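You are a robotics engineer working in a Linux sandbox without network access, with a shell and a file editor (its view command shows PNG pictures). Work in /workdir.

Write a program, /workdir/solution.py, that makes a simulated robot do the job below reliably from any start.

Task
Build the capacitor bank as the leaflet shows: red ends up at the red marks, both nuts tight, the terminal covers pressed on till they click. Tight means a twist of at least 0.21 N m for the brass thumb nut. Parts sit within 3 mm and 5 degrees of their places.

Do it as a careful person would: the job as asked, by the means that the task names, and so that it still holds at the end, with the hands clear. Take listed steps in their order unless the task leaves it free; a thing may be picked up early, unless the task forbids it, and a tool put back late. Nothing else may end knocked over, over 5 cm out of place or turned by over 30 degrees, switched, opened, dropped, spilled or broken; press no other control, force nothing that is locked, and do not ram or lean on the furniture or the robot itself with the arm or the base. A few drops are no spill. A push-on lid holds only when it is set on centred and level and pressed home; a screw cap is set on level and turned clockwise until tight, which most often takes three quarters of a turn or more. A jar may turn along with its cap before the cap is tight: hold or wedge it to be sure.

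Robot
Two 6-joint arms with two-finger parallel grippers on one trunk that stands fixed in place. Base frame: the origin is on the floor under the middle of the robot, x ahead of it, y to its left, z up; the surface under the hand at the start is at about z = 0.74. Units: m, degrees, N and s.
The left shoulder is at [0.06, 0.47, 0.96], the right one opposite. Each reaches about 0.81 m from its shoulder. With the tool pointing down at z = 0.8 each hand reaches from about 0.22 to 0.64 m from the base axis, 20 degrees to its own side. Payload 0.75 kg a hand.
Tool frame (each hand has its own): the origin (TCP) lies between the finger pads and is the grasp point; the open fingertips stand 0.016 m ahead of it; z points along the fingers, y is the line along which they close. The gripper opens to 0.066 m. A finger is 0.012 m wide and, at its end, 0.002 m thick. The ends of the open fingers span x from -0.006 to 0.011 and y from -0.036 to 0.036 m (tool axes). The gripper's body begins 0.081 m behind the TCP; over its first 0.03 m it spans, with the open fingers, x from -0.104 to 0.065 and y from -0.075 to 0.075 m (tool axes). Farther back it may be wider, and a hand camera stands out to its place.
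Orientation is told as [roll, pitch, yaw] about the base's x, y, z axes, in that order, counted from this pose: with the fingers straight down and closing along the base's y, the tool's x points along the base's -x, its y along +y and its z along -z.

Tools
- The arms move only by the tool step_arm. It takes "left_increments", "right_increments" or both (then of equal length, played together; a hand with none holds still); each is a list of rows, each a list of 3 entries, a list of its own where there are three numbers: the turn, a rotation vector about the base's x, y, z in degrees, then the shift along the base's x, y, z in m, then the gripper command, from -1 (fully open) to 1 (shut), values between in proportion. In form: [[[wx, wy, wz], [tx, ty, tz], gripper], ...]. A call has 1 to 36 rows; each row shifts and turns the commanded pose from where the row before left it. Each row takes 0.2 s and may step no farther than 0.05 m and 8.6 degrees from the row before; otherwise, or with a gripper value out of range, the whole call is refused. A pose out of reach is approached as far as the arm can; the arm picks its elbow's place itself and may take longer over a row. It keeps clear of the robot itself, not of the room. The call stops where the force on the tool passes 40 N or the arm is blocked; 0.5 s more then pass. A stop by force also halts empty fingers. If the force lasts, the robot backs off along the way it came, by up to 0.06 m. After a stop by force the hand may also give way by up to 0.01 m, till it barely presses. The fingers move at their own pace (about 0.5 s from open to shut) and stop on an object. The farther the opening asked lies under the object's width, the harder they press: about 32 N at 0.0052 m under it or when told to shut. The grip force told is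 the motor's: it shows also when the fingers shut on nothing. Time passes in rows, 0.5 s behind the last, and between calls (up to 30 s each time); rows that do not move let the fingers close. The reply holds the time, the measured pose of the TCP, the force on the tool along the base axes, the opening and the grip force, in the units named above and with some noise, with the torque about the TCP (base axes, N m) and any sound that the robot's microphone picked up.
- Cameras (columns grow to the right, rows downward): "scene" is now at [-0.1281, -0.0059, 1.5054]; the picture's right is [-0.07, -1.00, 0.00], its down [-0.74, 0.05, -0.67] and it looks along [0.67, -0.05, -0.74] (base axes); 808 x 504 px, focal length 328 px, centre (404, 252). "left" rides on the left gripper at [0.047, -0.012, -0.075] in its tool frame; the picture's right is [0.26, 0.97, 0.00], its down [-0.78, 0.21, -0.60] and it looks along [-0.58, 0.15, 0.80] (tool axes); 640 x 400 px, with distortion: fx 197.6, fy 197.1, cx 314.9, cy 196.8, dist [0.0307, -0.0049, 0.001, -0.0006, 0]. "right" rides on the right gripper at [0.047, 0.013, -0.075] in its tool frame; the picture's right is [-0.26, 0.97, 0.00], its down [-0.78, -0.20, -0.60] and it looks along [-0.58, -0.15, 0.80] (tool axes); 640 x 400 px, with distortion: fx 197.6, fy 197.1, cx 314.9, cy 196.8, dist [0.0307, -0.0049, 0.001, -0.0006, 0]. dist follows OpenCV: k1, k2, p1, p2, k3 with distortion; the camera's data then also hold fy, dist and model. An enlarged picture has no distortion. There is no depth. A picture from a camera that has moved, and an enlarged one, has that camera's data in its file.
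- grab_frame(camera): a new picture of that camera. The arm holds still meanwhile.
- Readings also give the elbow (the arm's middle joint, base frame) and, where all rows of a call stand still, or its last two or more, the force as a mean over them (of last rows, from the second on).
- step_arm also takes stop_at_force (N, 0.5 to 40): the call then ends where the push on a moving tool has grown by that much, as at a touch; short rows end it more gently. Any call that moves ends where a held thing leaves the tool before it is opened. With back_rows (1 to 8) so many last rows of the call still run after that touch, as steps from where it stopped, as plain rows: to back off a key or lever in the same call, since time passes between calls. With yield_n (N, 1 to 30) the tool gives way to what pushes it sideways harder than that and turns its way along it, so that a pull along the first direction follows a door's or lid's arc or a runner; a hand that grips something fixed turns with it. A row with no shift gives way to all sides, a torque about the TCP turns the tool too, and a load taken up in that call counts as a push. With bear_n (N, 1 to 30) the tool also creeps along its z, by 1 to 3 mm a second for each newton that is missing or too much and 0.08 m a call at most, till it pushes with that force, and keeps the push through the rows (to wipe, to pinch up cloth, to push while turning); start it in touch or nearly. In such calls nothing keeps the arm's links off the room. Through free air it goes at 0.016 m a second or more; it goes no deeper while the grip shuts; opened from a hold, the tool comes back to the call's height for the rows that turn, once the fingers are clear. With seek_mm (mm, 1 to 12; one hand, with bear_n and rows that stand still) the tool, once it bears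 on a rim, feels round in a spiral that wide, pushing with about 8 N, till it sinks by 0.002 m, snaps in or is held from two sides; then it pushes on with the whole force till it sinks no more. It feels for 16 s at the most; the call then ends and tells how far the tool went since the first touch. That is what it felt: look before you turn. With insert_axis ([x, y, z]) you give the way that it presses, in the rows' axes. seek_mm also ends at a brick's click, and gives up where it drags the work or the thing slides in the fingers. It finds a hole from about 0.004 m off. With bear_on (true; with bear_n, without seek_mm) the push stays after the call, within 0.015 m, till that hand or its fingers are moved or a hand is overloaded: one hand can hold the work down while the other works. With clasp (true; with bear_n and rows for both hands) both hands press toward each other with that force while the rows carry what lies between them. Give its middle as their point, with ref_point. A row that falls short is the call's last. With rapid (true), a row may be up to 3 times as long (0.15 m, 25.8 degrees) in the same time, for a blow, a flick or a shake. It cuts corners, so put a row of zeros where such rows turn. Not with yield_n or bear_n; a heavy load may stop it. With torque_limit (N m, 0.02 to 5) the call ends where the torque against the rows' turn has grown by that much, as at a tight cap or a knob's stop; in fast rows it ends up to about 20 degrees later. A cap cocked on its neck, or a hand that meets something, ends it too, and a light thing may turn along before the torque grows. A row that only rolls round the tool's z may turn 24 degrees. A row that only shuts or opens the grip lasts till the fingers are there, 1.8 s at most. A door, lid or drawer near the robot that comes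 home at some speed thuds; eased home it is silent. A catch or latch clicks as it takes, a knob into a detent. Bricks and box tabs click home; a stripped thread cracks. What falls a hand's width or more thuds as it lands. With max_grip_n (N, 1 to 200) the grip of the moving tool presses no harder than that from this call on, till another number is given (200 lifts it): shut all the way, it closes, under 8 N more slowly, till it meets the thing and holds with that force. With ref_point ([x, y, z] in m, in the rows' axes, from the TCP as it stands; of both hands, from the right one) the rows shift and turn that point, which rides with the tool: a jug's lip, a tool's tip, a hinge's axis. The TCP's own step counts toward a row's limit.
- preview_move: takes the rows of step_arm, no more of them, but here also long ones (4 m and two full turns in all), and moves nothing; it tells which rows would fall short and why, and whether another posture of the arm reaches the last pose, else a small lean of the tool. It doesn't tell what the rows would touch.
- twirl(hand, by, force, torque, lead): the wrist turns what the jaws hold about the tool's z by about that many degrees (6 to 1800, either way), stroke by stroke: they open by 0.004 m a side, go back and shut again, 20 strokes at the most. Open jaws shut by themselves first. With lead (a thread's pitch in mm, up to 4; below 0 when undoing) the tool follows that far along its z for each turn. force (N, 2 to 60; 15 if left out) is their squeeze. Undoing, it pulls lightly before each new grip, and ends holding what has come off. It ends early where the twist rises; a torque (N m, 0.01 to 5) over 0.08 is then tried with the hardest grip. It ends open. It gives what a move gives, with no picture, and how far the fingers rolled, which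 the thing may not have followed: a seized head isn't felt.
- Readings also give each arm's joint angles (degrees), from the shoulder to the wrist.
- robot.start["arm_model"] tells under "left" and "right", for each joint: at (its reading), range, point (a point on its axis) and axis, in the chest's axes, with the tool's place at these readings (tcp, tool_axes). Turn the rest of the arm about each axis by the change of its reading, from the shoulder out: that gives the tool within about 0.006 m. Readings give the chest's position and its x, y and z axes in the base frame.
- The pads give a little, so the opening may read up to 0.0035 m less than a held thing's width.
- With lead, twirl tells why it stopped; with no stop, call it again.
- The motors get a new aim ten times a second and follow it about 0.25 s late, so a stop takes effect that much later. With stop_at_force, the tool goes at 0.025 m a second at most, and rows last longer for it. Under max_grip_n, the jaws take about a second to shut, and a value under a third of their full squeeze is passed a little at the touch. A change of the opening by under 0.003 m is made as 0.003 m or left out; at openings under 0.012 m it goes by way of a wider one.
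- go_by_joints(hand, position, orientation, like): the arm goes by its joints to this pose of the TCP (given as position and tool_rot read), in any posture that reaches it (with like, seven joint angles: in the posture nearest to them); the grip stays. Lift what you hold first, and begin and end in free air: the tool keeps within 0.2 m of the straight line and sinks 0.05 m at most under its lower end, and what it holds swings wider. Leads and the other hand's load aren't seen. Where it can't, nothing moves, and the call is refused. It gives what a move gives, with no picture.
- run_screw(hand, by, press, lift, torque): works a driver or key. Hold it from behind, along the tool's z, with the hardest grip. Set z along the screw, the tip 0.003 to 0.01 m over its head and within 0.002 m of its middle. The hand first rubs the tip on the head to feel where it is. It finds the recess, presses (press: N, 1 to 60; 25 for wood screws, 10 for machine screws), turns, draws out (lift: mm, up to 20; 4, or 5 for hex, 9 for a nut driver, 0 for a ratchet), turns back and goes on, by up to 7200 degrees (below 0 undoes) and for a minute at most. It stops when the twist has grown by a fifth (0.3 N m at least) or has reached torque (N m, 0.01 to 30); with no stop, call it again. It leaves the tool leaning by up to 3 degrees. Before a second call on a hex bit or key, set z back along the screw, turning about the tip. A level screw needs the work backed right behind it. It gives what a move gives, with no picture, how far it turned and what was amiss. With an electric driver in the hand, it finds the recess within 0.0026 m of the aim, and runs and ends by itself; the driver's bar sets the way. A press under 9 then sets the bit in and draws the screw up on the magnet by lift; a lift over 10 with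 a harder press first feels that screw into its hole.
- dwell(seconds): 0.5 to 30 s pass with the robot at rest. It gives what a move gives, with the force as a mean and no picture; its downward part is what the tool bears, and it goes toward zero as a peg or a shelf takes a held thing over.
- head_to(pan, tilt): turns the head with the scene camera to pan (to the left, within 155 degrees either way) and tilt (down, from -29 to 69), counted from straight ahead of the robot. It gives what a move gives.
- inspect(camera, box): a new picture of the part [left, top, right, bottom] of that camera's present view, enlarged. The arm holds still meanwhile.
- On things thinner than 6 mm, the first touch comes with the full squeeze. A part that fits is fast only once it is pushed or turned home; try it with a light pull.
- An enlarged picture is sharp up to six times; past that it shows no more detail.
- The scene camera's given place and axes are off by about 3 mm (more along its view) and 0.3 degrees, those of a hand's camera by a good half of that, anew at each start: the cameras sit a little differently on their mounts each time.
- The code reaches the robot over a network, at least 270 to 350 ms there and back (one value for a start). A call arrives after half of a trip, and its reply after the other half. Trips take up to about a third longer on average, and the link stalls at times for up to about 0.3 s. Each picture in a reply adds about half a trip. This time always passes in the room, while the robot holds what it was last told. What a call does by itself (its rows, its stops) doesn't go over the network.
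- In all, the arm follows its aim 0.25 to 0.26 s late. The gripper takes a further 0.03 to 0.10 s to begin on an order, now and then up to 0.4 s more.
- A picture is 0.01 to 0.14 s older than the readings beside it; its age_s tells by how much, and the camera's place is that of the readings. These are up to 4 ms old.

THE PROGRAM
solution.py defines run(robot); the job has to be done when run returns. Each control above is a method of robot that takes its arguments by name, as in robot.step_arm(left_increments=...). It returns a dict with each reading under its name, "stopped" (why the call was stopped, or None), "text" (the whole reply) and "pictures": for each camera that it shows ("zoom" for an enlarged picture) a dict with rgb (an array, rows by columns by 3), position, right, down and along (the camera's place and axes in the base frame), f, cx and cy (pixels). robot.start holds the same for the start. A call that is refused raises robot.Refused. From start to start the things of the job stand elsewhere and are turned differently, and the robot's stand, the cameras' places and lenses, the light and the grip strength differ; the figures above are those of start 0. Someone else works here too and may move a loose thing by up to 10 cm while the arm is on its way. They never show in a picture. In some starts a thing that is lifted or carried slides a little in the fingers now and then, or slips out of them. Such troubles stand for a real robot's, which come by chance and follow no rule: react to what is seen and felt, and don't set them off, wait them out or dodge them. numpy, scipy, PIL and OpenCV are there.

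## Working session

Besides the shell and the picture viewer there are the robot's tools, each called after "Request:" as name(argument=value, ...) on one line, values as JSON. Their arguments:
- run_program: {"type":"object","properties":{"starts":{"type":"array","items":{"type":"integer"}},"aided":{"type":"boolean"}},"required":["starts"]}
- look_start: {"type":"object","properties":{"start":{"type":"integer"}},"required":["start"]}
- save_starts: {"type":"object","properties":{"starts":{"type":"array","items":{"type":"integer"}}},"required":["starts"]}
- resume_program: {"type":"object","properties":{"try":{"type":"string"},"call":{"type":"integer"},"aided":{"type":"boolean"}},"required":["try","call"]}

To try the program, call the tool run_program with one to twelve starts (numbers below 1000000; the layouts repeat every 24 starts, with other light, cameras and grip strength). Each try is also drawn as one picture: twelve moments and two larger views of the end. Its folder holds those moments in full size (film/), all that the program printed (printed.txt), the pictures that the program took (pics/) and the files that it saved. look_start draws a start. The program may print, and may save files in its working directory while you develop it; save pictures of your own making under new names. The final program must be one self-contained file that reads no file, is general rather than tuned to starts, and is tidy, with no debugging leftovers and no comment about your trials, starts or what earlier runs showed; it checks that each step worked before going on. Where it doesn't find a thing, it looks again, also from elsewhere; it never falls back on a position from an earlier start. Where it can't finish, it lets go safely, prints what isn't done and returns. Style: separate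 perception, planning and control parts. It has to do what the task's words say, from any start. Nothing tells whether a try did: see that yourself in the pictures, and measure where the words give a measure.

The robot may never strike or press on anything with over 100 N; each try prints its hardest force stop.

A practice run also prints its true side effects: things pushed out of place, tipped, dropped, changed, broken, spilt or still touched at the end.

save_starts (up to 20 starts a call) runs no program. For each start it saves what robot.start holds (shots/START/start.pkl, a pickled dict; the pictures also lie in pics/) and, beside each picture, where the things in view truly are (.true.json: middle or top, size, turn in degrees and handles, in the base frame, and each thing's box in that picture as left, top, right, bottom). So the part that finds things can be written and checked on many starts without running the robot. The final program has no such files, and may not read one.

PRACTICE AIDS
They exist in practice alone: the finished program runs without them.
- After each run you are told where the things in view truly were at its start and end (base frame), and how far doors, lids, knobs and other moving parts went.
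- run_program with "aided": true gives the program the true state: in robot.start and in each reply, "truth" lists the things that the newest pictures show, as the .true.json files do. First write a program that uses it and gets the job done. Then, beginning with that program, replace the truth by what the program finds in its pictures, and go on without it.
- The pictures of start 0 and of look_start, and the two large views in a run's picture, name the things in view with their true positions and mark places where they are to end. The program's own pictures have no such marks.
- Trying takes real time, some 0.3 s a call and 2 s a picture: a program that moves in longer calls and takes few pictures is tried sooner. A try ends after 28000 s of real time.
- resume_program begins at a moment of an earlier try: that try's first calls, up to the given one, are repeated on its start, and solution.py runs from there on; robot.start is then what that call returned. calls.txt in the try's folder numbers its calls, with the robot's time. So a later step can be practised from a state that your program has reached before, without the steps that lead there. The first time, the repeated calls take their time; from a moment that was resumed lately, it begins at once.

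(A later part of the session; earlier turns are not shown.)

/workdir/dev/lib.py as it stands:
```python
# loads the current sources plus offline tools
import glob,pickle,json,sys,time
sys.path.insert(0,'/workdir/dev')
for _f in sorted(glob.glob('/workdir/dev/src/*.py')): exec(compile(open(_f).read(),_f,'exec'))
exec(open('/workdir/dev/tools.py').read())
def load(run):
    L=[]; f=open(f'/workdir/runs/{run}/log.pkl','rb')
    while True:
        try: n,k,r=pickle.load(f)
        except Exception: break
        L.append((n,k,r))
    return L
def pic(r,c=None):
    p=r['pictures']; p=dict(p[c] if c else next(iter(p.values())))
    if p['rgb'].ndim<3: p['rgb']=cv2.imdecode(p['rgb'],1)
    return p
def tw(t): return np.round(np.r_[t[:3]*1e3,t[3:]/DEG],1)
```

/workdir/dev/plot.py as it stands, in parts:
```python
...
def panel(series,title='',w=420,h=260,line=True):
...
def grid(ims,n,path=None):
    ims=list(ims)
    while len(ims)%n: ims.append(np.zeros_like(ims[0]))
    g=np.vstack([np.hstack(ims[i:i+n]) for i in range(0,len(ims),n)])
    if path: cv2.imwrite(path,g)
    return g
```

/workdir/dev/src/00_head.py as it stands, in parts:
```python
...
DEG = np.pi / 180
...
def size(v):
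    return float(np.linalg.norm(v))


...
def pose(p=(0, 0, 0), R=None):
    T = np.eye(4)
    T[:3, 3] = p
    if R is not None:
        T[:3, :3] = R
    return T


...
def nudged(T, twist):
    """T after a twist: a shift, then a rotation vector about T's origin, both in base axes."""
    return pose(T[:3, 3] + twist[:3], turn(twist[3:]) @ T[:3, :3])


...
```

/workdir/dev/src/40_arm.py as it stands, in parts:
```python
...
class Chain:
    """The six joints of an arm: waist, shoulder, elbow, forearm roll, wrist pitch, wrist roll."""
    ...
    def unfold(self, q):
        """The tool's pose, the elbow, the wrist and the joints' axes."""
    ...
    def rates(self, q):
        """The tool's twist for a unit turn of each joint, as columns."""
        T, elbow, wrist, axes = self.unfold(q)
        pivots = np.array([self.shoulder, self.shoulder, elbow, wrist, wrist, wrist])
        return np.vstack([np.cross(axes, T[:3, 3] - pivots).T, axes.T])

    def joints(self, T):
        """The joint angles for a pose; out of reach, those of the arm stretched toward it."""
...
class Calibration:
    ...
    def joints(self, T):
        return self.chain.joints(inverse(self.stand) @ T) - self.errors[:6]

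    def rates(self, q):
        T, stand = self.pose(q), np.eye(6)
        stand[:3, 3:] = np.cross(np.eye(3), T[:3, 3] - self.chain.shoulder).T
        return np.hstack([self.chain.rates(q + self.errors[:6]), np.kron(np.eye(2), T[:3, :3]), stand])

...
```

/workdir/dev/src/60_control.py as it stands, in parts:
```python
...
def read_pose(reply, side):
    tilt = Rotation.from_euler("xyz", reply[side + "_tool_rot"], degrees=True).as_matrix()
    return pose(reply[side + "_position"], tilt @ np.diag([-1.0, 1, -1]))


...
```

Request:
run_program(starts=[1,4])

```text
start 1: the program ran to its end; ended at 276 s after 124 calls; force stops 0; side effects: none; picture: runs/011_start1/film.png
truly, at the start (base frame, m): capacitor cell middle [0.312, 0.274, 0.763], turned 149.0 degrees; capacitor cell middle [0.471, 0.228, 0.792], turned 74.0 degrees; capacitor cell middle [0.384, 0.044, 0.763], turned 109.0 degrees; capacitor cell middle [0.395, 0.152, 0.792], turned 102.0 degrees; capacitor cell middle [0.678, 0.145, 0.763], turned -29.0 degrees; capacitor cell middle [0.547, 0.228, 0.792], turned 130.0 degrees; link bar middle [0.329, -0.117, 0.756], turned 5.0 degrees; link bar middle [0.333, -0.168, 0.756], turned 2.0 degrees; link bar middle [0.337, -0.22, 0.756], turned 4.0 degrees; link bar middle [0.341, -0.272, 0.756], turned 6.0 degrees; link bar middle [0.344, -0.324, 0.756], turned 3.0 degrees; cell spacer middle [0.565, -0.13, 0.759], turned -93.0 degrees; clamp bar middle [0.642, -0.134, 0.761], turned -93.0 degrees; red terminal middle [0.665, -0.42, 0.756], turned -38.0 degrees; white terminal middle [0.575, -0.433, 0.756], turned 63.0 degrees; red terminal cover middle [0.505, -0.394, 0.751], turned 80.0 degrees
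truly, at the end (base frame, m): capacitor cell middle [0.312, 0.274, 0.763], turned 149.0 degrees; capacitor cell middle [0.471, 0.228, 0.792], turned 74.0 degrees; capacitor cell middle [0.384, 0.044, 0.763], turned 109.0 degrees; capacitor cell middle [0.395, 0.152, 0.792], turned 102.0 degrees; capacitor cell middle [0.678, 0.145, 0.763], turned -29.0 degrees; capacitor cell middle [0.547, 0.228, 0.792], turned 130.0 degrees; link bar middle [0.47, -0.025, 0.756], turned 90.0 degrees; link bar middle [0.47, -0.234, 0.756], turned 91.0 degrees; link bar middle [0.469, -0.13, 0.756], turned 91.0 degrees; link bar middle [0.342, -0.284, 0.756], turned 6.0 degrees; link bar middle [0.345, -0.336, 0.756], turned 3.0 degrees; cell spacer middle [0.565, -0.13, 0.759], turned -93.0 degrees; clamp bar middle [0.642, -0.134, 0.761], turned -93.0 degrees; red terminal middle [0.665, -0.42, 0.756], turned -38.0 degrees; white terminal middle [0.575, -0.433, 0.756], turned 63.0 degrees; red terminal cover middle [0.505, -0.394, 0.751], turned 80.0 degrees

start 4: the program ran to its end; ended at 264 s after 123 calls; force stops 0; side effects: none; picture: runs/011_start4/film.png
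truly, at the start (base frame, m): capacitor cell middle [0.582, 0.287, 0.763], turned -148.0 degrees; capacitor cell middle [0.41, 0.279, 0.792], turned 73.0 degrees; capacitor cell middle [0.609, 0.186, 0.763], turned 116.0 degrees; capacitor cell middle [0.333, 0.203, 0.792], turned 101.0 degrees; capacitor cell middle [0.284, 0.084, 0.763], turned -78.0 degrees; capacitor cell middle [0.486, 0.278, 0.792], turned 129.0 degrees; link bar middle [0.319, -0.023, 0.756], turned -5.0 degrees; link bar middle [0.313, -0.075, 0.756], turned -8.0 degrees; link bar middle [0.307, -0.126, 0.756], turned -6.0 degrees; link bar middle [0.301, -0.178, 0.756], turned -4.0 degrees; link bar middle [0.295, -0.23, 0.756], turned -7.0 degrees; cell spacer middle [0.509, -0.086, 0.759], turned -91.0 degrees; clamp bar middle [0.586, -0.088, 0.761], turned -91.0 degrees; red terminal middle [0.4, -0.33, 0.756], turned -34.0 degrees; white terminal middle [0.534, -0.335, 0.756], turned 95.0 degrees; red terminal cover middle [0.356, -0.385, 0.751], turned -162.0 degrees
truly, at the end (base frame, m): capacitor cell middle [0.582, 0.287, 0.763], turned -148.0 degrees; capacitor cell middle [0.41, 0.279, 0.792], turned 73.0 degrees; capacitor cell middle [0.609, 0.186, 0.763], turned 116.0 degrees; capacitor cell middle [0.333, 0.203, 0.792], turned 101.0 degrees; capacitor cell middle [0.284, 0.084, 0.763], turned -78.0 degrees; capacitor cell middle [0.486, 0.278, 0.792], turned 129.0 degrees; link bar middle [0.421, 0.027, 0.759], turned 90.0 degrees; link bar middle [0.422, -0.185, 0.756], turned 90.0 degrees; link bar middle [0.424, -0.078, 0.761], turned 90.0 degrees; link bar middle [0.301, -0.181, 0.756], turned -4.0 degrees; link bar middle [0.295, -0.233, 0.756], turned -7.0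 degrees; cell spacer middle [0.509, -0.086, 0.759], turned -91.0 degrees; clamp bar middle [0.586, -0.088, 0.761], turned -91.0 degrees; red terminal middle [0.4, -0.33, 0.756], turned -34.0 degrees; white terminal middle [0.534, -0.335, 0.756], turned 95.0 degrees; red terminal cover middle [0.356, -0.385, 0.751], turned -162.0 degrees
```

```bash
cd /workdir/runs; sed -n '/=====/,$p' 011_start1/notes.txt | cut -c1-150 | sed 's/  */ /g'
```

```text
[37] ===== bottom link 1 t=118 real=107
[38] travel right 1 [ 2.7 -2.3 4.4 -1.2 -0.8 -0.3] q [ 60.67 24.77 107.51 -29.57 41.86 74.5 ]
[39] sight link 0.95 144 [ 0.3 -1.1 0. -0.1 0.4 0.1] sd [0.1 0. 0.1 0.3 0.1 0. ]
[40] down 0.018 [-1.5 0.2 -1. -0.1 -0.2 0.2]
[41] sight link 0.93 143 [-0.5 0.1 -0. 0.4 0.1 -0.1] sd [0.1 0. 0.1 0.2 0.1 0. ]
[42] down 0.007 [-0. -0.4 -0.3 -0.4 0.1 0.3]
[43] down 0.002 [ 0.3 0.1 0.6 0.3 -0.2 -0.3]
[44] down 0 [-0.2 -0.4 0.7 0.1 -0.2 0. ]
[45] grasp link 22.9 [-2.7 -2.9 7.2]
[47] sight link 0.85 114 [-0.3 0.1 0.3 0.9 0.1 -0.7] sd [0.1 0. 0.1 0.2 0.1 0. ]
[48] travel right 2 [ 0.1 3.3 -3.2 -0.1 2.6 -0. ] q [ 41.97 55.3 53.38 16.9 62.16 -57.16]
[49] bearings right 0.95 144 [ 0.1 0.2 -0. 0.2 -0.1 -0.1] sd [0.1 0.1 0.1 0.1 0.1 0.1]
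[50] sight link 0.99 114 [-0.1 -0.1 0.1 -0. 0.6 0.1] sd [0. 0.1 0.1 0.1 0.2 0. ]
[51] bring 0.015 [-0.1 -2.2 -4.2 -0.2 0.5 -0.1] [22.4 19.3 -7.4]
[52] bearings right 0.90 149 [0. 0.1 0.3 0.1 0. 0.1] sd [0. 0.1 0.1 0.1 0.1 0.1]
[53] sight link 0.91 116 [ 0.1 0.1 -0.1 0.2 0.1 0. ] sd [0. 0.1 0.1 0.1 0.2 0. ]
[54] bring 0.008 [-1.2 -2.5 0. -0.1 0.2 0.2] [-16.4 -16.1 4.1]
[55] bring 0.005 [-0.8 -0.7 -0.7 -0.1 0. 0.2] [-17.9 -18. 5.6]
[56] lower 0.6 [-0.4 -0.4 2.7 -0.1 0. 0.1] [-17. -16.2 5.1]
[57] lower 0.9 [ 0.3 0.3 1. -0. -0.2 0. ] [-11.3 -10.4 4.6]
[58] lower 2.8 [ 0.4 0.4 1. -0. -0.2 0. ] [-1.1 -3.7 8.2]
[59] lower 4.8 [ 0.5 0.4 1. -0. -0.2 0. ] [-3.5 -4.4 9.4]
[60] bearings right 0.94 140 [ 0.1 -0.1 -0.1 0. 0.1 0.1] sd [0. 0.1 0.1 0.1 0.1 0.1]
[61] sight link 0.87 116 [ 0.1 0.2 -0.1 0.4 -0.2 0.1] sd [0. 0.1 0.1 0.1 0.2 0. ]
[61] held at [ 0.3 0.7 0.9 0.4 -0.4 0.1]
[63] released 24.9 [ 0.9 0.2 2. -0.1 -1. -0.3]
[65] bearings right 0.93 167 [ 1.9 -0.1 0. 0. 0. -0.5] sd [0.1 0.1 0.1 0.1 0.1 0.1]
[66] sight link 0.92 135 [-0.2 0.8 -2.2 0.2 0.7 0.2] sd [0. 0.1 0.1 0.1 0.4 0. ]
[66] seated at [ 0.5 1.4 -1.5 0.6 0.3 0.3]
[66] ===== bottom link 2 t=169 real=171
[67] travel right 2 [ 3. 5. 17.4 -2. -0.8 1.4] q [ 41.98 21.13 107.61 -0.82 57.68 34.78]
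[68] sight link 0.87 144 [ 0.7 -7. -1.2 -0.1 -0.7 0.2] sd [0. 0. 0.2 0.3 0.3 0.1]
[69] down 0.018 [-1.6 -1.1 1.2 -0.3 -0.2 -0.4]
[70] sight link 0.84 144 [-0.5 -0.2 0.4 -0.4 -0. 0. ] sd [0. 0. 0.1 0.4 0.2 0. ]
[71] down 0.007 [-0.8 -1.3 -0. 0.2 0. 0.2]
[72] down 0.002 [-2. -2.6 -1.8 -0.3 0.4 0. ]
[73] down 0 [-0.6 -0.6 0.3 -0.2 0.3 0.1]
[74] grasp link 22.9 [-7.8 -6.9 5.6]
[76] sight link 0.84 123 [ 1.4 0.4 0.4 -0.2 1.2 -0.5] sd [0. 0. 0.1 0.4 0.2 0. ]
[77] travel right 2 [ 0. 0.3 -4.9 -0.2 2.6 -0.3] q [ 40.49 51.49 59.1 -3.44 75.82 -50.21]
[78] bearings right 0.92 206 [-0.2 0.5 0.2 -0.1 0.1 -0.3] sd [0.1 0.1 0.1 0.1 0.1 0. ]
[79] sight link 0.98 122 [-0.2 -0.6 1.8 -1. 0.3 -0.4] sd [0. 0. 0.1 0.1 0.3 0. ]
[80] bring 0.015 [ 1.3 0.4 -0.3 0.5 0.1 -0.2] [21. 17.5 -5.9]
[81] bearings right 0.90 196 [ 0.4 -0.4 0.5 -0.1 0. -0.1] sd [0.1 0.1 0.1 0. 0.1 0. ]
[82] sight link 0.98 122 [ 0.1 0.2 -0.7 0.4 -0. 0.1] sd [0. 0. 0.1 0.1 0.3 0. ]
[83] bring 0.008 [ 0.2 -1. 1.6 -0.1 -0.4 0.2] [2.9 1. 4.7]
[84] bring 0.005 [-1.5 -1.3 -1. -0.3 0. 0.2] [-13. -12.6 5.9]
[85] lower 1.9 [-1.4 -1. 3.9 -0.2 0. 0.2] [-14.3 -13.2 6.6]
[86] lower 4.0 [-0.7 -0.4 4. -0.1 -0.1 0.2] [-5.8 -5.1 10.1]
[87] spiral [ 0.3 -0.4 0.4 0.2 0. 0. ] [2.7 2.4 5. ]
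[88] bearings right 0.96 180 [-0. 0.1 0.1 -0.1 0.1 -0. ] sd [0.1 0.1 0.1 0. 0.1 0. ]
[89] sight link 0.91 122 [0. 0. 0.2 0.8 0.3 0.3] sd [0. 0. 0.1 0.1 0.3 0. ]
[89] held at [-0.1 -0.4 0.8 0.9 0.4 0.3]
[91] released 30.700000000000003 [-0.6 -0.7 -0.7 0.5 0.1 0.4]
[93] bearings right 0.91 221 [-0. -0.1 0.2 -0. -0. -0. ] sd [0.1 0.2 0.1 0.1 0.1 0. ]
[94] sight link 0.94 144 [-0.1 0.1 -1.7 -0.9 -0.2 -0.1] sd [0. 0. 0.1 0.2 0.5 0. ]
[94] seated at [-0.4 -0.5 -1.1 -0.1 0.4 0.2]
[94] ===== bottom link 3 t=222 real=239
[95] travel right 2 [ 5.1 3.5 14.2 -2.4 -0.6 0.4] q [47.12 26.57 99.02 -0.3 60.98 42.19]
[96] sight link 0.92 144 [ 3.6 -11.8 -0.9 -0.6 0.2 -0.4] sd [0. 0. 0.1 0.3 0.2 0.1]
[97] down 0.018 [-2.1 0.3 -0.5 0.2 -0.2 0. ]
[98] sight link 0.75 144 [-0.2 0.5 0.3 -0.1 -0.6 0.1] sd [0. 0. 0.1 0.4 0.2 0.1]
[99] down 0.007 [-1.2 -1.4 -1. -0.1 0.3 0.1]
[100] down 0.002 [-2. -2.2 -1.4 -0.4 0.6 -0. ]
[101] down 0 [ 0.7 -0.6 -0.8 0. -0.1 -0.6]
[102] grasp link 22.9 [-4.4 -6.2 5.6]
[104] sight link 0.85 123 [ 0.1 -0.5 -0.4 0.4 -0.3 -0. ] sd [0. 0. 0.1 0.4 0.2 0. ]
[105] travel right 2 [-0.6 2.9 -1.6 0.6 2.8 -0.1] q [ 31.92 39.47 81.63 -4.77 64.71 -57.66]
[106] bearings right 0.90 243 [-0.2 0.1 0.3 -0.1 0.2 -0. ] sd [0.2 0.1 0.1 0. 0.2 0. ]
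[107] sight link 0.98 123 [-0.2 -0.5 1.8 -2. -0.2 -0.5] sd [0. 0. 0.1 0.1 0.4 0. ]
[108] bring 0.015 [ 1.2 0.5 1.9 -0.1 0.1 0.1] [5.1 4.9 5.1]
[109] bearings right 0.87 245 [ 0.7 0.1 0.6 -0.1 0.4 0. ] sd [0.2 0.1 0.1 0. 0.2 0. ]
[110] sight link 1.00 123 [ 0.1 0. -0.5 0.3 -0.1 0. ] sd [0. 0. 0.1 0.1 0.3 0. ]
[111] bring 0.008 [ 1.2 0. 0.9 0.2 -0.2 -0. ] [4.6 2.3 5.7]
[112] bring 0.005 [ 0.1 -0.7 1.2 0.2 -0.1 -0.1] [5. 2.3 4.1]
[113] lower -0.2 [-0.2 -0.8 2.8 0.1 -0.1 -0.2] [1.2 0.9 4.2]
[114] lower 0.3 [-0.4 -0.7 1.3 0. -0.1 -0.2] [3.1 0.7 8.3]
[115] lower 2.3 [-0.2 -0.8 1.3 0. -0.2 -0.1] [0.3 0.7 9. ]
[116] lower 4.2 [-0.1 -0.8 1.2 0. -0.2 -0.1] [-1. -0.8 14.5]
[117] spiral [ 0.6 -0.4 1.2 0.1 -0.3 -0.1] [-6.2 -4.6 11.6]
[118] bearings right 0.83 231 [-0. 0.1 0.7 -0.1 0.9 -0. ] sd [0.1 0.1 0.1 0. 0.2 0. ]
[119] sight link 0.90 123 [ 0. 0.1 -0.3 0.3 -0.1 0. ] sd [0. 0. 0.1 0.1 0.3 0. ]
[119] held at [ 0.1 -0.2 1. 0.4 -0.3 -0.1]
[121] released 30.700000000000003 [ 0.3 -0.4 0.5 1.7 0.2 0.5]
[123] bearings right 0.94 275 [ 0.1 -0.1 0. -0. -0.1 -0. ] sd [0.2 0.1 0.1 0. 0.2 0. ]
[124] sight link 0.94 144 [-0.1 0.2 -2. -0.6 0.9 0.3] sd [0. 0. 0.1 0.2 0.5 0. ]
[124] seated at [ 0.1 -0.1 -0.7 -0.2 0.6 0.2]
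[124] ===== end t=274 real=314
```

```bash
cd /workdir/runs; sed -n '/=====/,$p' 011_start4/notes.txt | cut -c1-150 | sed 's/  */ /g' | head -70
```

```text
[37] ===== bottom link 1 t=111 real=102
[38] travel right 1 [ 0.9 -6.9 -4.3 -2.9 -0.5 -0.4] q [ 66.6 38.76 82.44 -21.31 58.48 84.79]
[39] sight link 0.89 138 [ 0.4 -0.4 -0.4 0.1 0.5 0. ] sd [0.1 0. 0.1 0.3 0.1 0. ]
[40] down 0.018 [-0.4 5. 4.1 0.7 -0.5 0.4]
[41] sight link 0.88 144 [-0.4 0.4 0.7 0. -0.1 -0.2] sd [0.1 0. 0.1 0.3 0.1 0. ]
[42] down 0.007 [-0.3 -0.5 -0.3 0.1 0.1 -0. ]
[43] down 0.002 [-0.5 -3. -2.7 -0.5 0.5 -0.2]
[44] down 0 [ 0.7 -2. -1.2 -0.3 0.1 -0.4]
[45] grasp link 22.9 [-4.9 -9.6 5.1]
[47] sight link 0.80 110 [-0.4 -1. -0.2 0.1 0. -0.3] sd [0.1 0. 0.1 0.2 0.1 0. ]
[48] travel right 3 [-2.4 3.5 0.1 -1.3 3. 0.2] q [ 48.06 54.67 53. 19.52 61.23 -48.5 ]
[49] bearings right 0.92 141 [-0.5 0.9 0.1 0.1 -0.1 -0.1] sd [0.1 0.1 0.1 0.1 0.1 0.1]
[50] sight link 0.97 110 [ 0.1 0.4 -0.9 0.5 0.9 0.3] sd [0. 0.1 0.1 0.1 0.2 0. ]
[51] bring 0.015 [ 1.5 -2.9 -3.1 -0.3 0.3 -0. ] [19. 19.7 -7.1]
[52] bearings right 0.87 149 [ 0.1 -0. 0. 0.1 0.1 0.1] sd [0.1 0.1 0.1 0.1 0.1 0.1]
[53] sight link 0.88 110 [-0.1 -0.3 0.3 -0.3 -0.1 -0.2] sd [0. 0.1 0.1 0.1 0.2 0. ]
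[54] bring 0.008 [-1.2 -2.9 -0.9 -0.3 -0.1 0.1] [-1.4 -2.8 3. ]
[55] bring 0.005 [-0.3 0.6 0.8 0.3 -0. -0.1] [-14.4 -17.1 3.3]
[56] lower 1.6 [-0.8 0.5 4.5 0.2 0.2 -0. ] [-8.8 -9.9 5. ]
[57] lower 3.6 [-0.5 1.4 4.3 0.4 0.1 -0.1] [-6.2 -8.8 6.3]
[58] lower 4.7 [-0.4 1.4 3.2 0.4 0.1 -0. ] [-12.3 -15.9 6.8]
[59] spiral [ 0.7 3. 1.7 0.8 -0.2 0.2] [1.5 0. 5.1]
[60] bearings right 0.93 136 [ 0.3 0. 0.3 -0. 0.1 0.1] sd [0. 0.1 0.1 0.1 0.1 0.1]
[61] sight link 0.89 112 [ 0.1 0.1 0.4 2.8 0.4 -0.3] sd [0. 0.1 0.1 0.1 0.2 0. ]
[61] held at [ 0.6 3.3 2.3 3.5 0. -0.2]
[63] released 31.7 [ 0.8 2.7 2.8 0.5 -0.9 -0.5]
[65] bearings right 0.95 163 [ 0.1 0. -0.1 0. -0.1 -0.1] sd [0.1 0.1 0.1 0.1 0.1 0.1]
[66] sight link 0.96 136 [-0. 1. -1. 0.4 -0.4 0. ] sd [0. 0.1 0.1 0.1 0.4 0. ]
[66] seated at [ 0.7 4.1 1.3 4. -0.2 -0.3]
[66] ===== bottom link 2 t=163 real=160
[67] travel right 2 [ 4.3 4.3 15.3 -2.4 -1.3 0.4] q [51.6 27.49 96.2 5.5 60.69 56.36]
[68] sight link 0.87 144 [ 0.9 0.5 -1.8 -0.1 -1.1 0.1] sd [0. 0. 0.1 0.4 0.2 0.1]
[69] down 0.018 [-3.9 -0.9 0.5 -0.5 0.3 0.4]
[70] sight link 0.81 144 [ 0.3 0.1 0.3 -0. -0.1 -0. ] sd [0. 0. 0.1 0.4 0.2 0. ]
[71] down 0.007 [-1.1 1.2 -0.3 0.3 0. -0.1]
[72] down 0.002 [ 0.4 -0.4 -0.3 0.2 0.1 -0.2]
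[73] down 0 [ 0.2 -2.1 -0.3 -0.2 -0.1 -0.2]
[74] grasp link 22.9 [-3. -2.4 6.5]
[76] sight link 0.78 123 [-1.3 -1.9 0.4 0.5 0.2 0. ] sd [0. 0. 0.1 0.5 0.1 0.1]
[77] travel right 2 [-0.8 2.7 -0.2 -0.5 2.9 0.1] q [ 46.86 50.9 58.79 1.57 76.34 -42.93]
[78] bearings right 0.85 201 [ 0.2 -0.2 -0. -0. 0.1 -0. ] sd [0.1 0.1 0.1 0.1 0.1 0. ]
[79] sight link 0.99 122 [-0.2 -0.5 1.5 -2. -0.9 -0.4] sd [0. 0. 0.1 0.1 0.3 0. ]
[80] bring 0.015 [-0.7 -0.7 -3.1 -0.3 -0.1 -0.2] [ 9.6 10.8 -5.7]
[81] bearings right 0.87 184 [-0. 0.2 0.3 -0.1 0. -0. ] sd [0.1 0.1 0.1 0. 0.2 0. ]
[82] sight link 0.99 122 [ 0.1 0.1 -0.4 0.6 -0.4 0.2] sd [0. 0. 0.1 0.1 0.3 0. ]
[83] bring 0.008 [-1.6 -2.1 0.3 0. -0.1 -0.1] [-8.3 -9.8 3.1]
[84] bring 0.005 [ 1. -0.1 -0.6 -0.1 0. -0.1] [-15.7 -15.7 2.4]
[85] lower 2.2 [ 1.2 -0.1 4.4 -0.1 0. -0.1] [-2.5 -2.3 6.1]
[86] lower 4.3 [ 1.3 -0. 4.3 -0.1 0. -0.1] [-9.7 -9.7 7. ]
[87] spiral [ 3.7 1.8 4.1 0.6 -0.2 0. ] [0.6 0.7 6.6]
[88] bearings right 0.85 182 [-0.1 0. 0. 0. 0. 0. ] sd [0.1 0.1 0.1 0. 0.2 0. ]
[89] sight link 0.99 123 [-0. 0. -0. -0.4 0. -0.3] sd [0. 0. 0.1 0.2 0.3 0. ]
[89] held at [ 3.6 2.3 4. 0.1 -0.3 -0.3]
[91] released 31.9 [ 1.8 -0.5 3.2 1.3 1.7 0.3]
[93] bearings right 0.86 223 [ 0.2 -0.1 -0.3 0. 0.1 -0. ] sd [0.1 0.1 0.1 0.1 0.1 0. ]
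[94] sight link 0.97 144 [ 0.2 0.5 -0. -0.3 0.3 0.1] sd [0. 0. 0.1 0.2 0.5 0. ]
[94] seated at [ 3.7 2.2 4.1 -0.3 0.1 -0.2]
[94] ===== bottom link 3 t=214 real=217
[95] travel right 2 [ 4.5 1. 9. -3. -0.8 0.2] q [54.49 35.48 83.17 5.72 66.24 61.44]
[96] sight link 0.88 144 [ 0.9 0.1 -1.4 -0.1 -1. -0. ] sd [0. 0. 0.1 0.4 0.2 0.1]
[97] down 0.018 [-1.5 0.7 0.6 -0.4 -0. 0.1]
[98] sight link 0.82 144 [ 0.1 0.3 0. -0.1 0. 0.1] sd [0. 0. 0.1 0.3 0.2 0. ]
[99] down 0.007 [-0.8 0.1 0.8 0.3 -0.1 -0. ]
[100] down 0.002 [-0.3 -0.4 0.1 0.2 0. 0. ]
[101] down 0 [-0.9 -1.3 -0.7 -0.1 0.4 -0. ]
[102] grasp link 22.9 [ -6.6 -10.1 7.2]
[104] sight link 0.83 122 [-0.1 -1.1 0.2 0.6 0.1 -0.1] sd [0. 0. 0.1 0.4 0.1 0. ]
[105] travel right 2 [-0.6 2.9 3.7 -0.1 3. 0. ] q [ 38.4 36.38 85.92 0.49 63.43 -50.7 ]
[106] bearings right 0.82 248 [ 0.1 -0.1 -0. -0.2 -0.3 -0. ] sd [0.2 0.1 0.1 0.1 0.2 0. ]
[107] sight link 0.98 122 [-0.2 -0.7 2.1 -2.2 -0.1 -0.5] sd [0. 0. 0.1 0.1 0.4 0. ]
```

```bash
cd /workdir/dev; cat plot.py | head -30; cat > sh.py <<'E'
import sys,cv2,glob,numpy as np
# sh.py out cols width files...
out,cols,w=sys.argv[1],int(sys.argv[2]),int(sys.argv[3]); ims=[]
for f in sys.argv[4:]:
    for g in sorted(glob.glob(f if f.startswith('/') else '/workdir/runs/'+f)):
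        im=cv2.resize(cv2.imread(g),(w,w*5//8),interpolation=cv2.INTER_AREA); cv2.putText(im,g.split('/')[-2][4:]+' '+g.split('/')[-1][:-4],(4,14),0,0.45,(0,255,255),1,cv2.LINE_AA); ims.append(im)
while len(ims)%cols: ims.append(ims[0]*0)
cv2.imwrite(out,np.vstack([np.hstack(ims[i:i+cols]) for i in range(0,len(ims),cols)]))
E
python3 sh.py /tmp/a.jpg 3 560 '011_start1/o0039*' '011_start1/o0041*' '011_start1/o0047*' '011_start1/o0060*' '011_start4/o0089*' '011_start4/o0094*'
cat > an11.py <<'E'
exec(open('/workdir/dev/lib.py').read())
L=load(sys.argv[1]); a,b=int(sys.argv[2]),int(sys.argv[3]); side=sys.argv[4] if len(sys.argv)>4 else 'right'
ch=Chain((0.06,-0.47 if side=='right' else 0.47,0.96)); last=None
for i,(n,k,r) in enumerate(L):
    if side+'_position' not in r: continue
    T=read_pose(r,side); q=ch.joints(T)
    if n=='step_arm' and side+'_increments' in k and a<=i<=b:
        C=ch.pose(last)
        for w,t,g in k[side+'_increments']: C=nudged(C,np.r_[t,np.array(w)*DEG])
        tau=ch.rates(q).T@np.r_[r[side+'_force'],r[side+'_ft_torque']]
        f=lambda v:' '.join(f'{x:5.2f}' for x in v)
        if np.abs(q-last).max()<8*DEG: print(i,len(k[side+'_increments']),'c',f((ch.joints(C)-last)/DEG),'| m',f((q-last)/DEG),'| t',' '.join(f'{x:4.1f}' for x in tau[:3]),f(tau[3:]))
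        else: print(i,'far',np.sign(q-last).astype(int),'| t',f(tau))
    last=q
E
python3 an11.py 011_start1 38 102
```

```text
import numpy as np, cv2
COL=[(200,0,0),(0,0,220),(0,150,0),(200,0,200),(0,150,200),(80,80,80)]
def panel(series,title='',w=420,h=260,line=True):
    im=np.full((h,w,3),255,np.uint8)
    X=np.concatenate([np.ravel(s[0]) for s in series]); Y=np.concatenate([np.ravel(s[1]) for s in series])
    x0,x1,y0,y1=X.min(),X.max()+1e-9,Y.min(),Y.max()+1e-9
    f=lambda x,y:(int(45+(x-x0)/(x1-x0)*(w-55)),int(h-20-(y-y0)/(y1-y0)*(h-42)))
    for t in np.linspace(0,1,5):
        y=y0+t*(y1-y0); cv2.line(im,f(x0,y),f(x1,y),(225,225,225)); cv2.putText(im,'%.3g'%y,(0,f(x0,y)[1]+4),0,0.35,(0,0,0))
        x=x0+t*(x1-x0); cv2.putText(im,'%.3g'%x,(f(x,y0)[0]-20,h-4),0,0.35,(0,0,0))
    if y0<0<y1: cv2.line(im,f(x0,0),f(x1,0),(120,120,120))
    for i,(x,y) in enumerate(series):
        P=[f(a,b) for a,b in zip(x,y)]
        for p in P: cv2.circle(im,p,2,COL[i%6],-1)
        if line: cv2.polylines(im,[np.array(P)],False,COL[i%6])
    cv2.putText(im,title,(50,14),0,0.45,(0,0,0))
    return im
def grid(ims,n,path=None):
    ims=list(ims)
    while len(ims)%n: ims.append(np.zeros_like(ims[0]))
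    g=np.vstack([np.hstack(ims[i:i+n]) for i in range(0,len(ims),n)])
    if path: cv2.imwrite(path,g)
    return g
38 far [ 1  1  1 -1 -1  1] | t -0.27 -2.98 -3.23 -0.53 -0.56  0.05
40 5 c -0.43  3.63  1.20 -0.76 -5.37  1.70 | m -0.15  3.78  1.24 -1.24 -5.40  2.17 | t  0.4 -2.8 -2.8 -0.25 -0.53  0.08
42 3 c -0.36  1.27  0.26 -0.57 -1.85  0.98 | m -0.35  1.40  0.08 -0.46 -1.51  0.48 | t  0.4 -2.6 -2.3 -0.20 -0.32  0.05
43 4 c -0.02  0.59  0.18 -0.68 -0.95  1.16 | m -0.01  0.48  0.33 -1.11 -1.18  1.92 | t  0.7 -3.2 -3.3 -0.25 -0.73  0.08
44 3 c -0.02  0.40 -0.16  0.22 -0.02 -0.51 | m  0.01  0.22  0.08 -0.11 -0.17 -0.18 | t  0.4 -3.2 -2.5 -0.14 -0.27  0.13
45 3 c  0.00  0.00  0.00  0.00 -0.00 -0.00 | m  0.00  0.03 -0.06  0.02  0.02 -0.03 | t  0.2 -2.4 -0.1  0.00  0.51  0.01
46 6 c  0.04 -6.53 -0.64  3.77  4.65 -4.54 | m -0.14 -4.38 -0.09  4.43  4.44 -5.27 | t  0.4  2.8  0.5  0.15 -0.83 -0.04
48 far [-1  1 -1  1  1 -1] | t -0.10 -4.29 -3.80  0.31 -1.40 -0.06
51 8 c  0.45 -3.57  5.40 -1.23 -6.49 -1.10 | m  0.22 -1.05  5.55 -0.95 -6.46 -1.24 | t -1.7 -0.5 -6.4  0.22 -5.09  0.08
54 15 c  0.30  2.58 -0.17 -0.44 -0.72  0.21 | m  0.15 -0.12  0.78 -0.28 -0.81 -0.23 | t  0.5  1.7  5.8 -0.30  4.24  0.02
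55 4 c  0.14  0.67 -0.67 -0.07 -0.33  0.28 | m  0.15  0.60 -0.44 -0.11 -0.34  0.08 | t  0.5  1.6  6.3 -0.48  4.85 -0.02
56 3 c -0.00  0.21  0.03  0.05 -0.23 -0.09 | m  0.00  0.26 -0.19 -0.01 -0.09  0.09 | t  0.8  1.7  6.0 -0.33  4.66  0.00
57 2 c -0.00  0.20  0.02  0.05 -0.21 -0.08 | m  0.02  0.24 -0.11 -0.00 -0.36 -0.00 | t  0.8  0.6  3.8 -0.09  3.27 -0.02
58 2 c -0.00  0.20  0.02  0.05 -0.21 -0.08 | m  0.00  0.04 -0.07 -0.00  0.02  0.01 | t -0.9 -3.7 -1.0 -0.08  0.84 -0.03
59 2 c -0.00  0.20  0.02  0.05 -0.21 -0.08 | m -0.01  0.02 -0.03 -0.00  0.02 -0.00 | t -0.1 -4.0 -0.7  0.05  1.29 -0.02
62 2 c  0.00 -0.46 -0.08 -0.11  0.51  0.19 | m -0.03 -0.04  0.10  0.10 -0.13  0.00 | t -0.6 -2.2  0.3 -0.10  0.97  0.03
63 3 c  0.00  0.00  0.00 -0.00  0.00  0.00 | m -0.02 -0.14  0.05 -0.10 -0.02  0.15 | t -0.7 -4.5 -2.7  0.18 -0.22 -0.04
64 7 c  0.01 -5.16 -1.41 -0.95  3.75  1.85 | m  0.17 -2.16 -1.87 -0.93  3.65  2.02 | t -0.5  4.0  1.7 -0.24 -0.20  0.03
67 far [-1 -1  1 -1  1  1] | t  0.28  0.19 -4.88  0.24 -3.21  0.03
69 far [-1  1  1  1 -1 -1] | t  0.59 -2.51 -2.59  0.12 -0.44 -0.06
71 3 c -0.01  1.92 -0.32  0.07 -1.42 -0.50 | m -0.18  1.71  0.09  0.31 -1.73 -1.01 | t  0.2 -2.4 -2.1  0.03 -0.18 -0.05
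72 4 c  0.16  0.95 -0.40 -0.23 -0.44  0.48 | m  0.04  1.05 -0.04 -0.24 -0.41  0.37 | t -0.3 -0.1  3.6 -0.04  2.39  0.01
73 3 c  0.11  0.20 -0.37  0.02 -0.32  0.09 | m  0.10  0.22 -0.48  0.04  0.12 -0.02 | t -0.8  0.2  5.1 -0.17  2.74  0.05
74 3 c -0.00 -0.00  0.00  0.00  0.00  0.00 | m  0.09  0.05 -0.09 -0.07 -0.13  0.64 | t -0.0 -0.1  3.4 -0.11  2.12 -0.06
75 6 c  0.17 -6.53 -0.83 -0.23  5.36  0.94 | m  0.19 -4.30 -0.70 -0.16  4.83  0.55 | t -0.1  3.8  3.1 -0.01  0.23  0.01
77 far [ 1  1 -1 -1  1 -1] | t -0.27 -0.49  1.61  0.08  1.98  0.07
80 8 c  0.30 -3.42  4.93 -1.19 -6.72  0.01 | m  0.10 -1.17  4.85 -0.78 -6.96 -0.17 | t  0.1 -1.3 -6.9 -0.01 -5.12  0.07
83 16 c  0.34  3.00 -0.17 -0.67 -0.16  0.50 | m  0.37  0.26  0.55 -1.04 -0.53  0.51 | t -0.6 -2.6 -1.7 -0.17 -0.09  0.05
84 4 c -0.04  0.69 -0.42  0.34 -0.08  0.02 | m  0.05  0.58  0.04  0.09 -0.18  0.06 | t -0.8  0.5  4.7 -0.33  3.93  0.01
85 2 c -0.00  0.19  0.03 -0.01 -0.23  0.02 | m -0.01  0.02 -0.02  0.08 -0.06 -0.04 | t -0.6  0.5  5.0 -0.28  4.29  0.01
86 2 c -0.00  0.19  0.04 -0.01 -0.23  0.01 | m -0.01  0.08 -0.18  0.02 -0.04 -0.02 | t -0.2 -3.3  0.5 -0.20  2.24  0.02
87 36 c  0.00  0.00  0.00  0.00 -0.00  0.00 | m -0.19  0.43 -0.12  0.30 -0.43 -0.18 | t  0.1 -3.5 -2.6 -0.01 -0.80 -0.02
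90 2 c  0.01 -0.39 -0.07  0.01  0.46 -0.02 | m -0.01  0.03 -0.08  0.06  0.26 -0.03 | t -0.5 -0.1  1.2 -0.14  0.81  0.01
91 3 c  0.00 -0.00  0.00  0.00  0.00  0.00 | m  0.02 -0.01  0.04 -0.01  0.12  0.02 | t -0.7 -1.6 -1.3 -0.27 -0.56 -0.02
92 6 c -0.15 -4.79 -1.41  0.55  4.02 -0.45 | m  0.06 -2.88 -0.45  0.26  3.49 -0.08 | t -0.2  5.0  3.4 -0.02  0.42  0.02
95 far [ 1 -1  1  1 -1  1] | t  0.25 -2.65 -2.44  0.03 -0.20 -0.05
97 far [-1  1  1  1 -1 -1] | t  0.26 -2.71 -2.51  0.06 -0.33  0.01
99 3 c  0.07  1.46 -0.13 -0.58 -1.40  0.36 | m -0.03  1.53  0.03 -0.38 -1.30  0.06 | t  0.3 -1.3  0.2  0.19  0.88  0.01
100 4 c  0.10  0.61 -0.14 -0.18 -0.80  0.26 | m  0.01  0.78 -0.05 -0.02 -0.31  0.09 | t  0.1  0.0  3.2  0.14  2.33  0.06
101 3 c  0.08  0.11 -0.09 -0.15 -0.76  0.14 | m -0.03  0.16  0.01 -0.20 -1.04  0.64 | t -0.5 -0.1  3.3 -0.09  2.36  0.05
102 3 c -0.00  0.00 -0.00  0.00  0.00 -0.00 | m  0.09  0.04 -0.15 -0.36  0.08  0.34 | t -0.5 -0.4  2.4 -0.08  1.93  0.03
```

View /tmp/a.jpg

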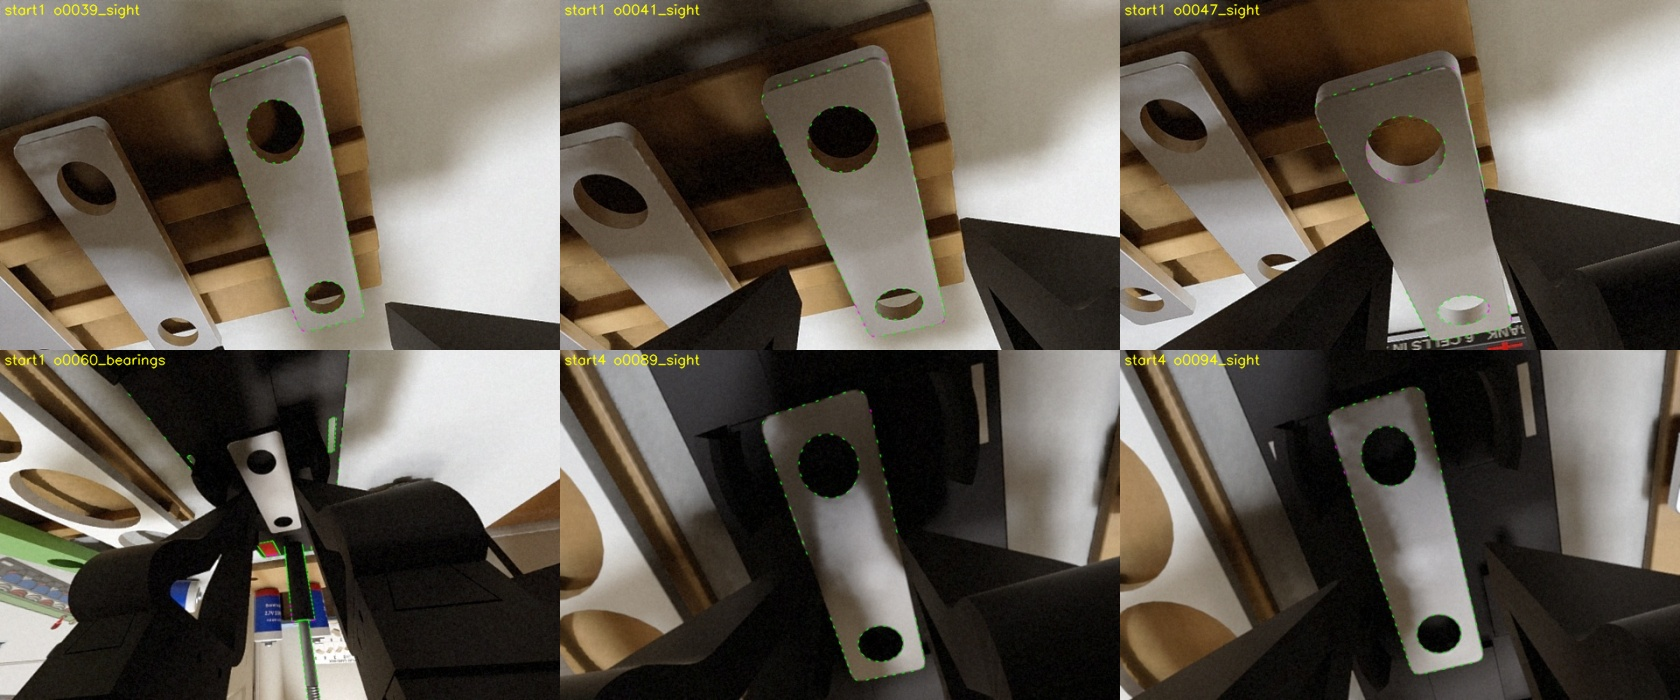

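```bash
cd /workdir/dev; python3 sh.py /tmp/a.jpg 2 800 '011_start4/o0076*' '011_start4/o0079*' '011_start4/o0082*' '011_start1/o0124*'
```

```text
(no output)
```

View /tmp/a.jpg

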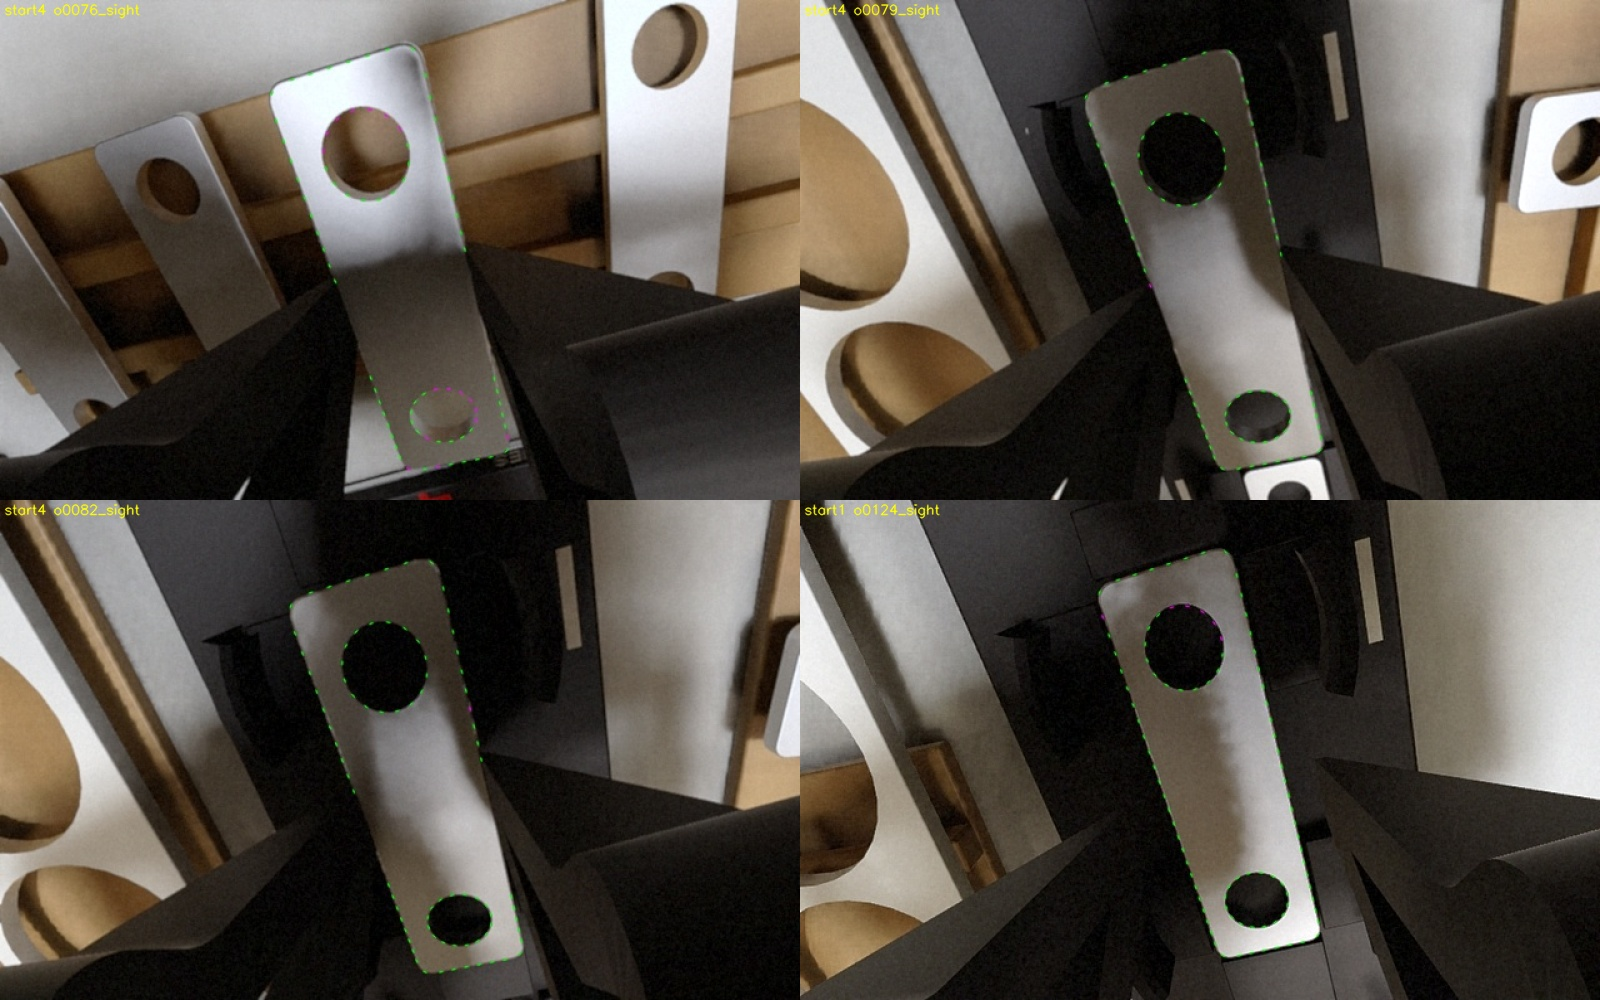

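```bash
cd /workdir/dev; cat an10.py | cut -c1-220; cat > an12.py <<'E'
exec(open('/workdir/dev/lib.py').read())
def series(run,side):
    L=load(run); ch=Chain((0.06,-0.47 if side=='right' else 0.47,0.96)); out=[]; last=None
    for i,(n,k,r) in enumerate(L):
        if side+'_position' not in r: continue
        q=ch.joints(read_pose(r,side)); T,e,w,ax=ch.unfold(q); F=np.array(r[side+'_force'])
        tau=np.array([ax[j]@np.cross(w-p,F) for j,p in enumerate((ch.shoulder,ch.shoulder,e))]); tw_=ax[3:]@np.array(r[side+'_ft_torque'])
        tau=np.r_[tau,tw_]
        if n=='step_arm' and side+'_increments' in k and not r['stopped']:
            C=ch.pose(last[0])
            for w_,t,g in k[side+'_increments']: C=nudged(C,np.r_[t,np.array(w_)*DEG])
            out.append(dict(i=i,q=q,dc=(ch.joints(C)-last[0])/DEG,dq=(q-last[0])/DEG,tau=tau,tau0=last[1],r=size((w-ch.shoulder)[:2]),re=size((w-e)[:2]),n=len(k[side+'_increments'])))
        last=q,tau
    return out
if __name__=='__main__':
    P=[]
    for run in sys.argv[1:]:
        S=[s for s in series(run,'right') if np.abs(s['dq']).max()<8]
        for j in (0,1,2): P.append(panel([([s['dc'][j]-s['dq'][j] for s in S],[s['tau'][j]-s['tau0'][j] for s in S])],f'{run} j{j} dtau vs dlead',line=False,w=280,h=220))
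        for j in (0,1,2): P.append(panel([([np.clip(s['dq'][j],-1.5,1.5) for s in S],[s['tau'][j] for s in S])],f'j{j} tau vs dq',line=False,w=280,h=220))
    grid(P,6,'/tmp/a.png')
E
python3 an12.py 011_start1 011_start4 010_start1
```

```text
exec(open('/workdir/dev/an9.py').read().split("if __name__")[0])
from scipy.optimize import least_squares
P=[];ALL=[]
for run in ('006_start0','006_start1','006_start2'):
  L=load_log(run); st=pickle.load(open('/workdir/shots/'+run[-1]+'/start.pkl','rb')); L=[('start',{},st)]+[(e[0],e[2],e[3]) for e in L]
  for side in('left','right'):
    ch,o=series(L,side); M=[np.array(r[side+'_ft_torque']) for n,k,r in L if n=='step_arm' and side+'_increments' in k]
    o=o[3:-1]; M=M[3:-1]
    C=[ch.pose(cs[-1]) for cs,*_ in o]; Q=np.array([e[1] for e in o]); dQ=np.array([e[1]-e[2] for e in o]); Js=[ch.rates(q) for q in Q]
    tau=np.array([np.r_[J[:3,:3].T@e[4],J[3:,3:].T@m] for J,e,m in zip(Js,o,M)])
    def leads(x): return np.array([ch.joints(pose(c[:3,3]-x[:3]*MM,c[:3,:3]@turn(x[3:6]*DEG))) for c in C])/DEG-Q/DEG
    f=lambda x:(leads(x)-tau*x[6:12]-x[12:]).ravel()
    s=least_squares(lambda x:np.r_[f(x),x[12:]*0.3],np.zeros(18),loss='soft_l1',f_scale=0.2); x=s.x
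    print(run,side,'deg/Nm',x[6:12],'off',x[12:],'rms',f(x).reshape(-1,6).std(0))
    reach=[size((ch.unfold(q)[2]-ch.shoulder)[:2]) for q in Q]
    ALL.append(np.c_[leads(x)-x[12:],tau,dQ/DEG,reach])
A=np.vstack(ALL); np.save('leads.npy',A)
P=[panel([(A[:,6+j],A[:,j])],f'lead j{j} vs torque',line=False) for j in range(6)]
P+=[panel([(A[s*A[:,12+j]>1,18],A[s*A[:,12+j]>1,k]) for s in(1,-1)],f'col {k} vs reach',line=False) for j,k in((1,1),(1,7),(2,8))]
grid(P,3,'a.png')
```

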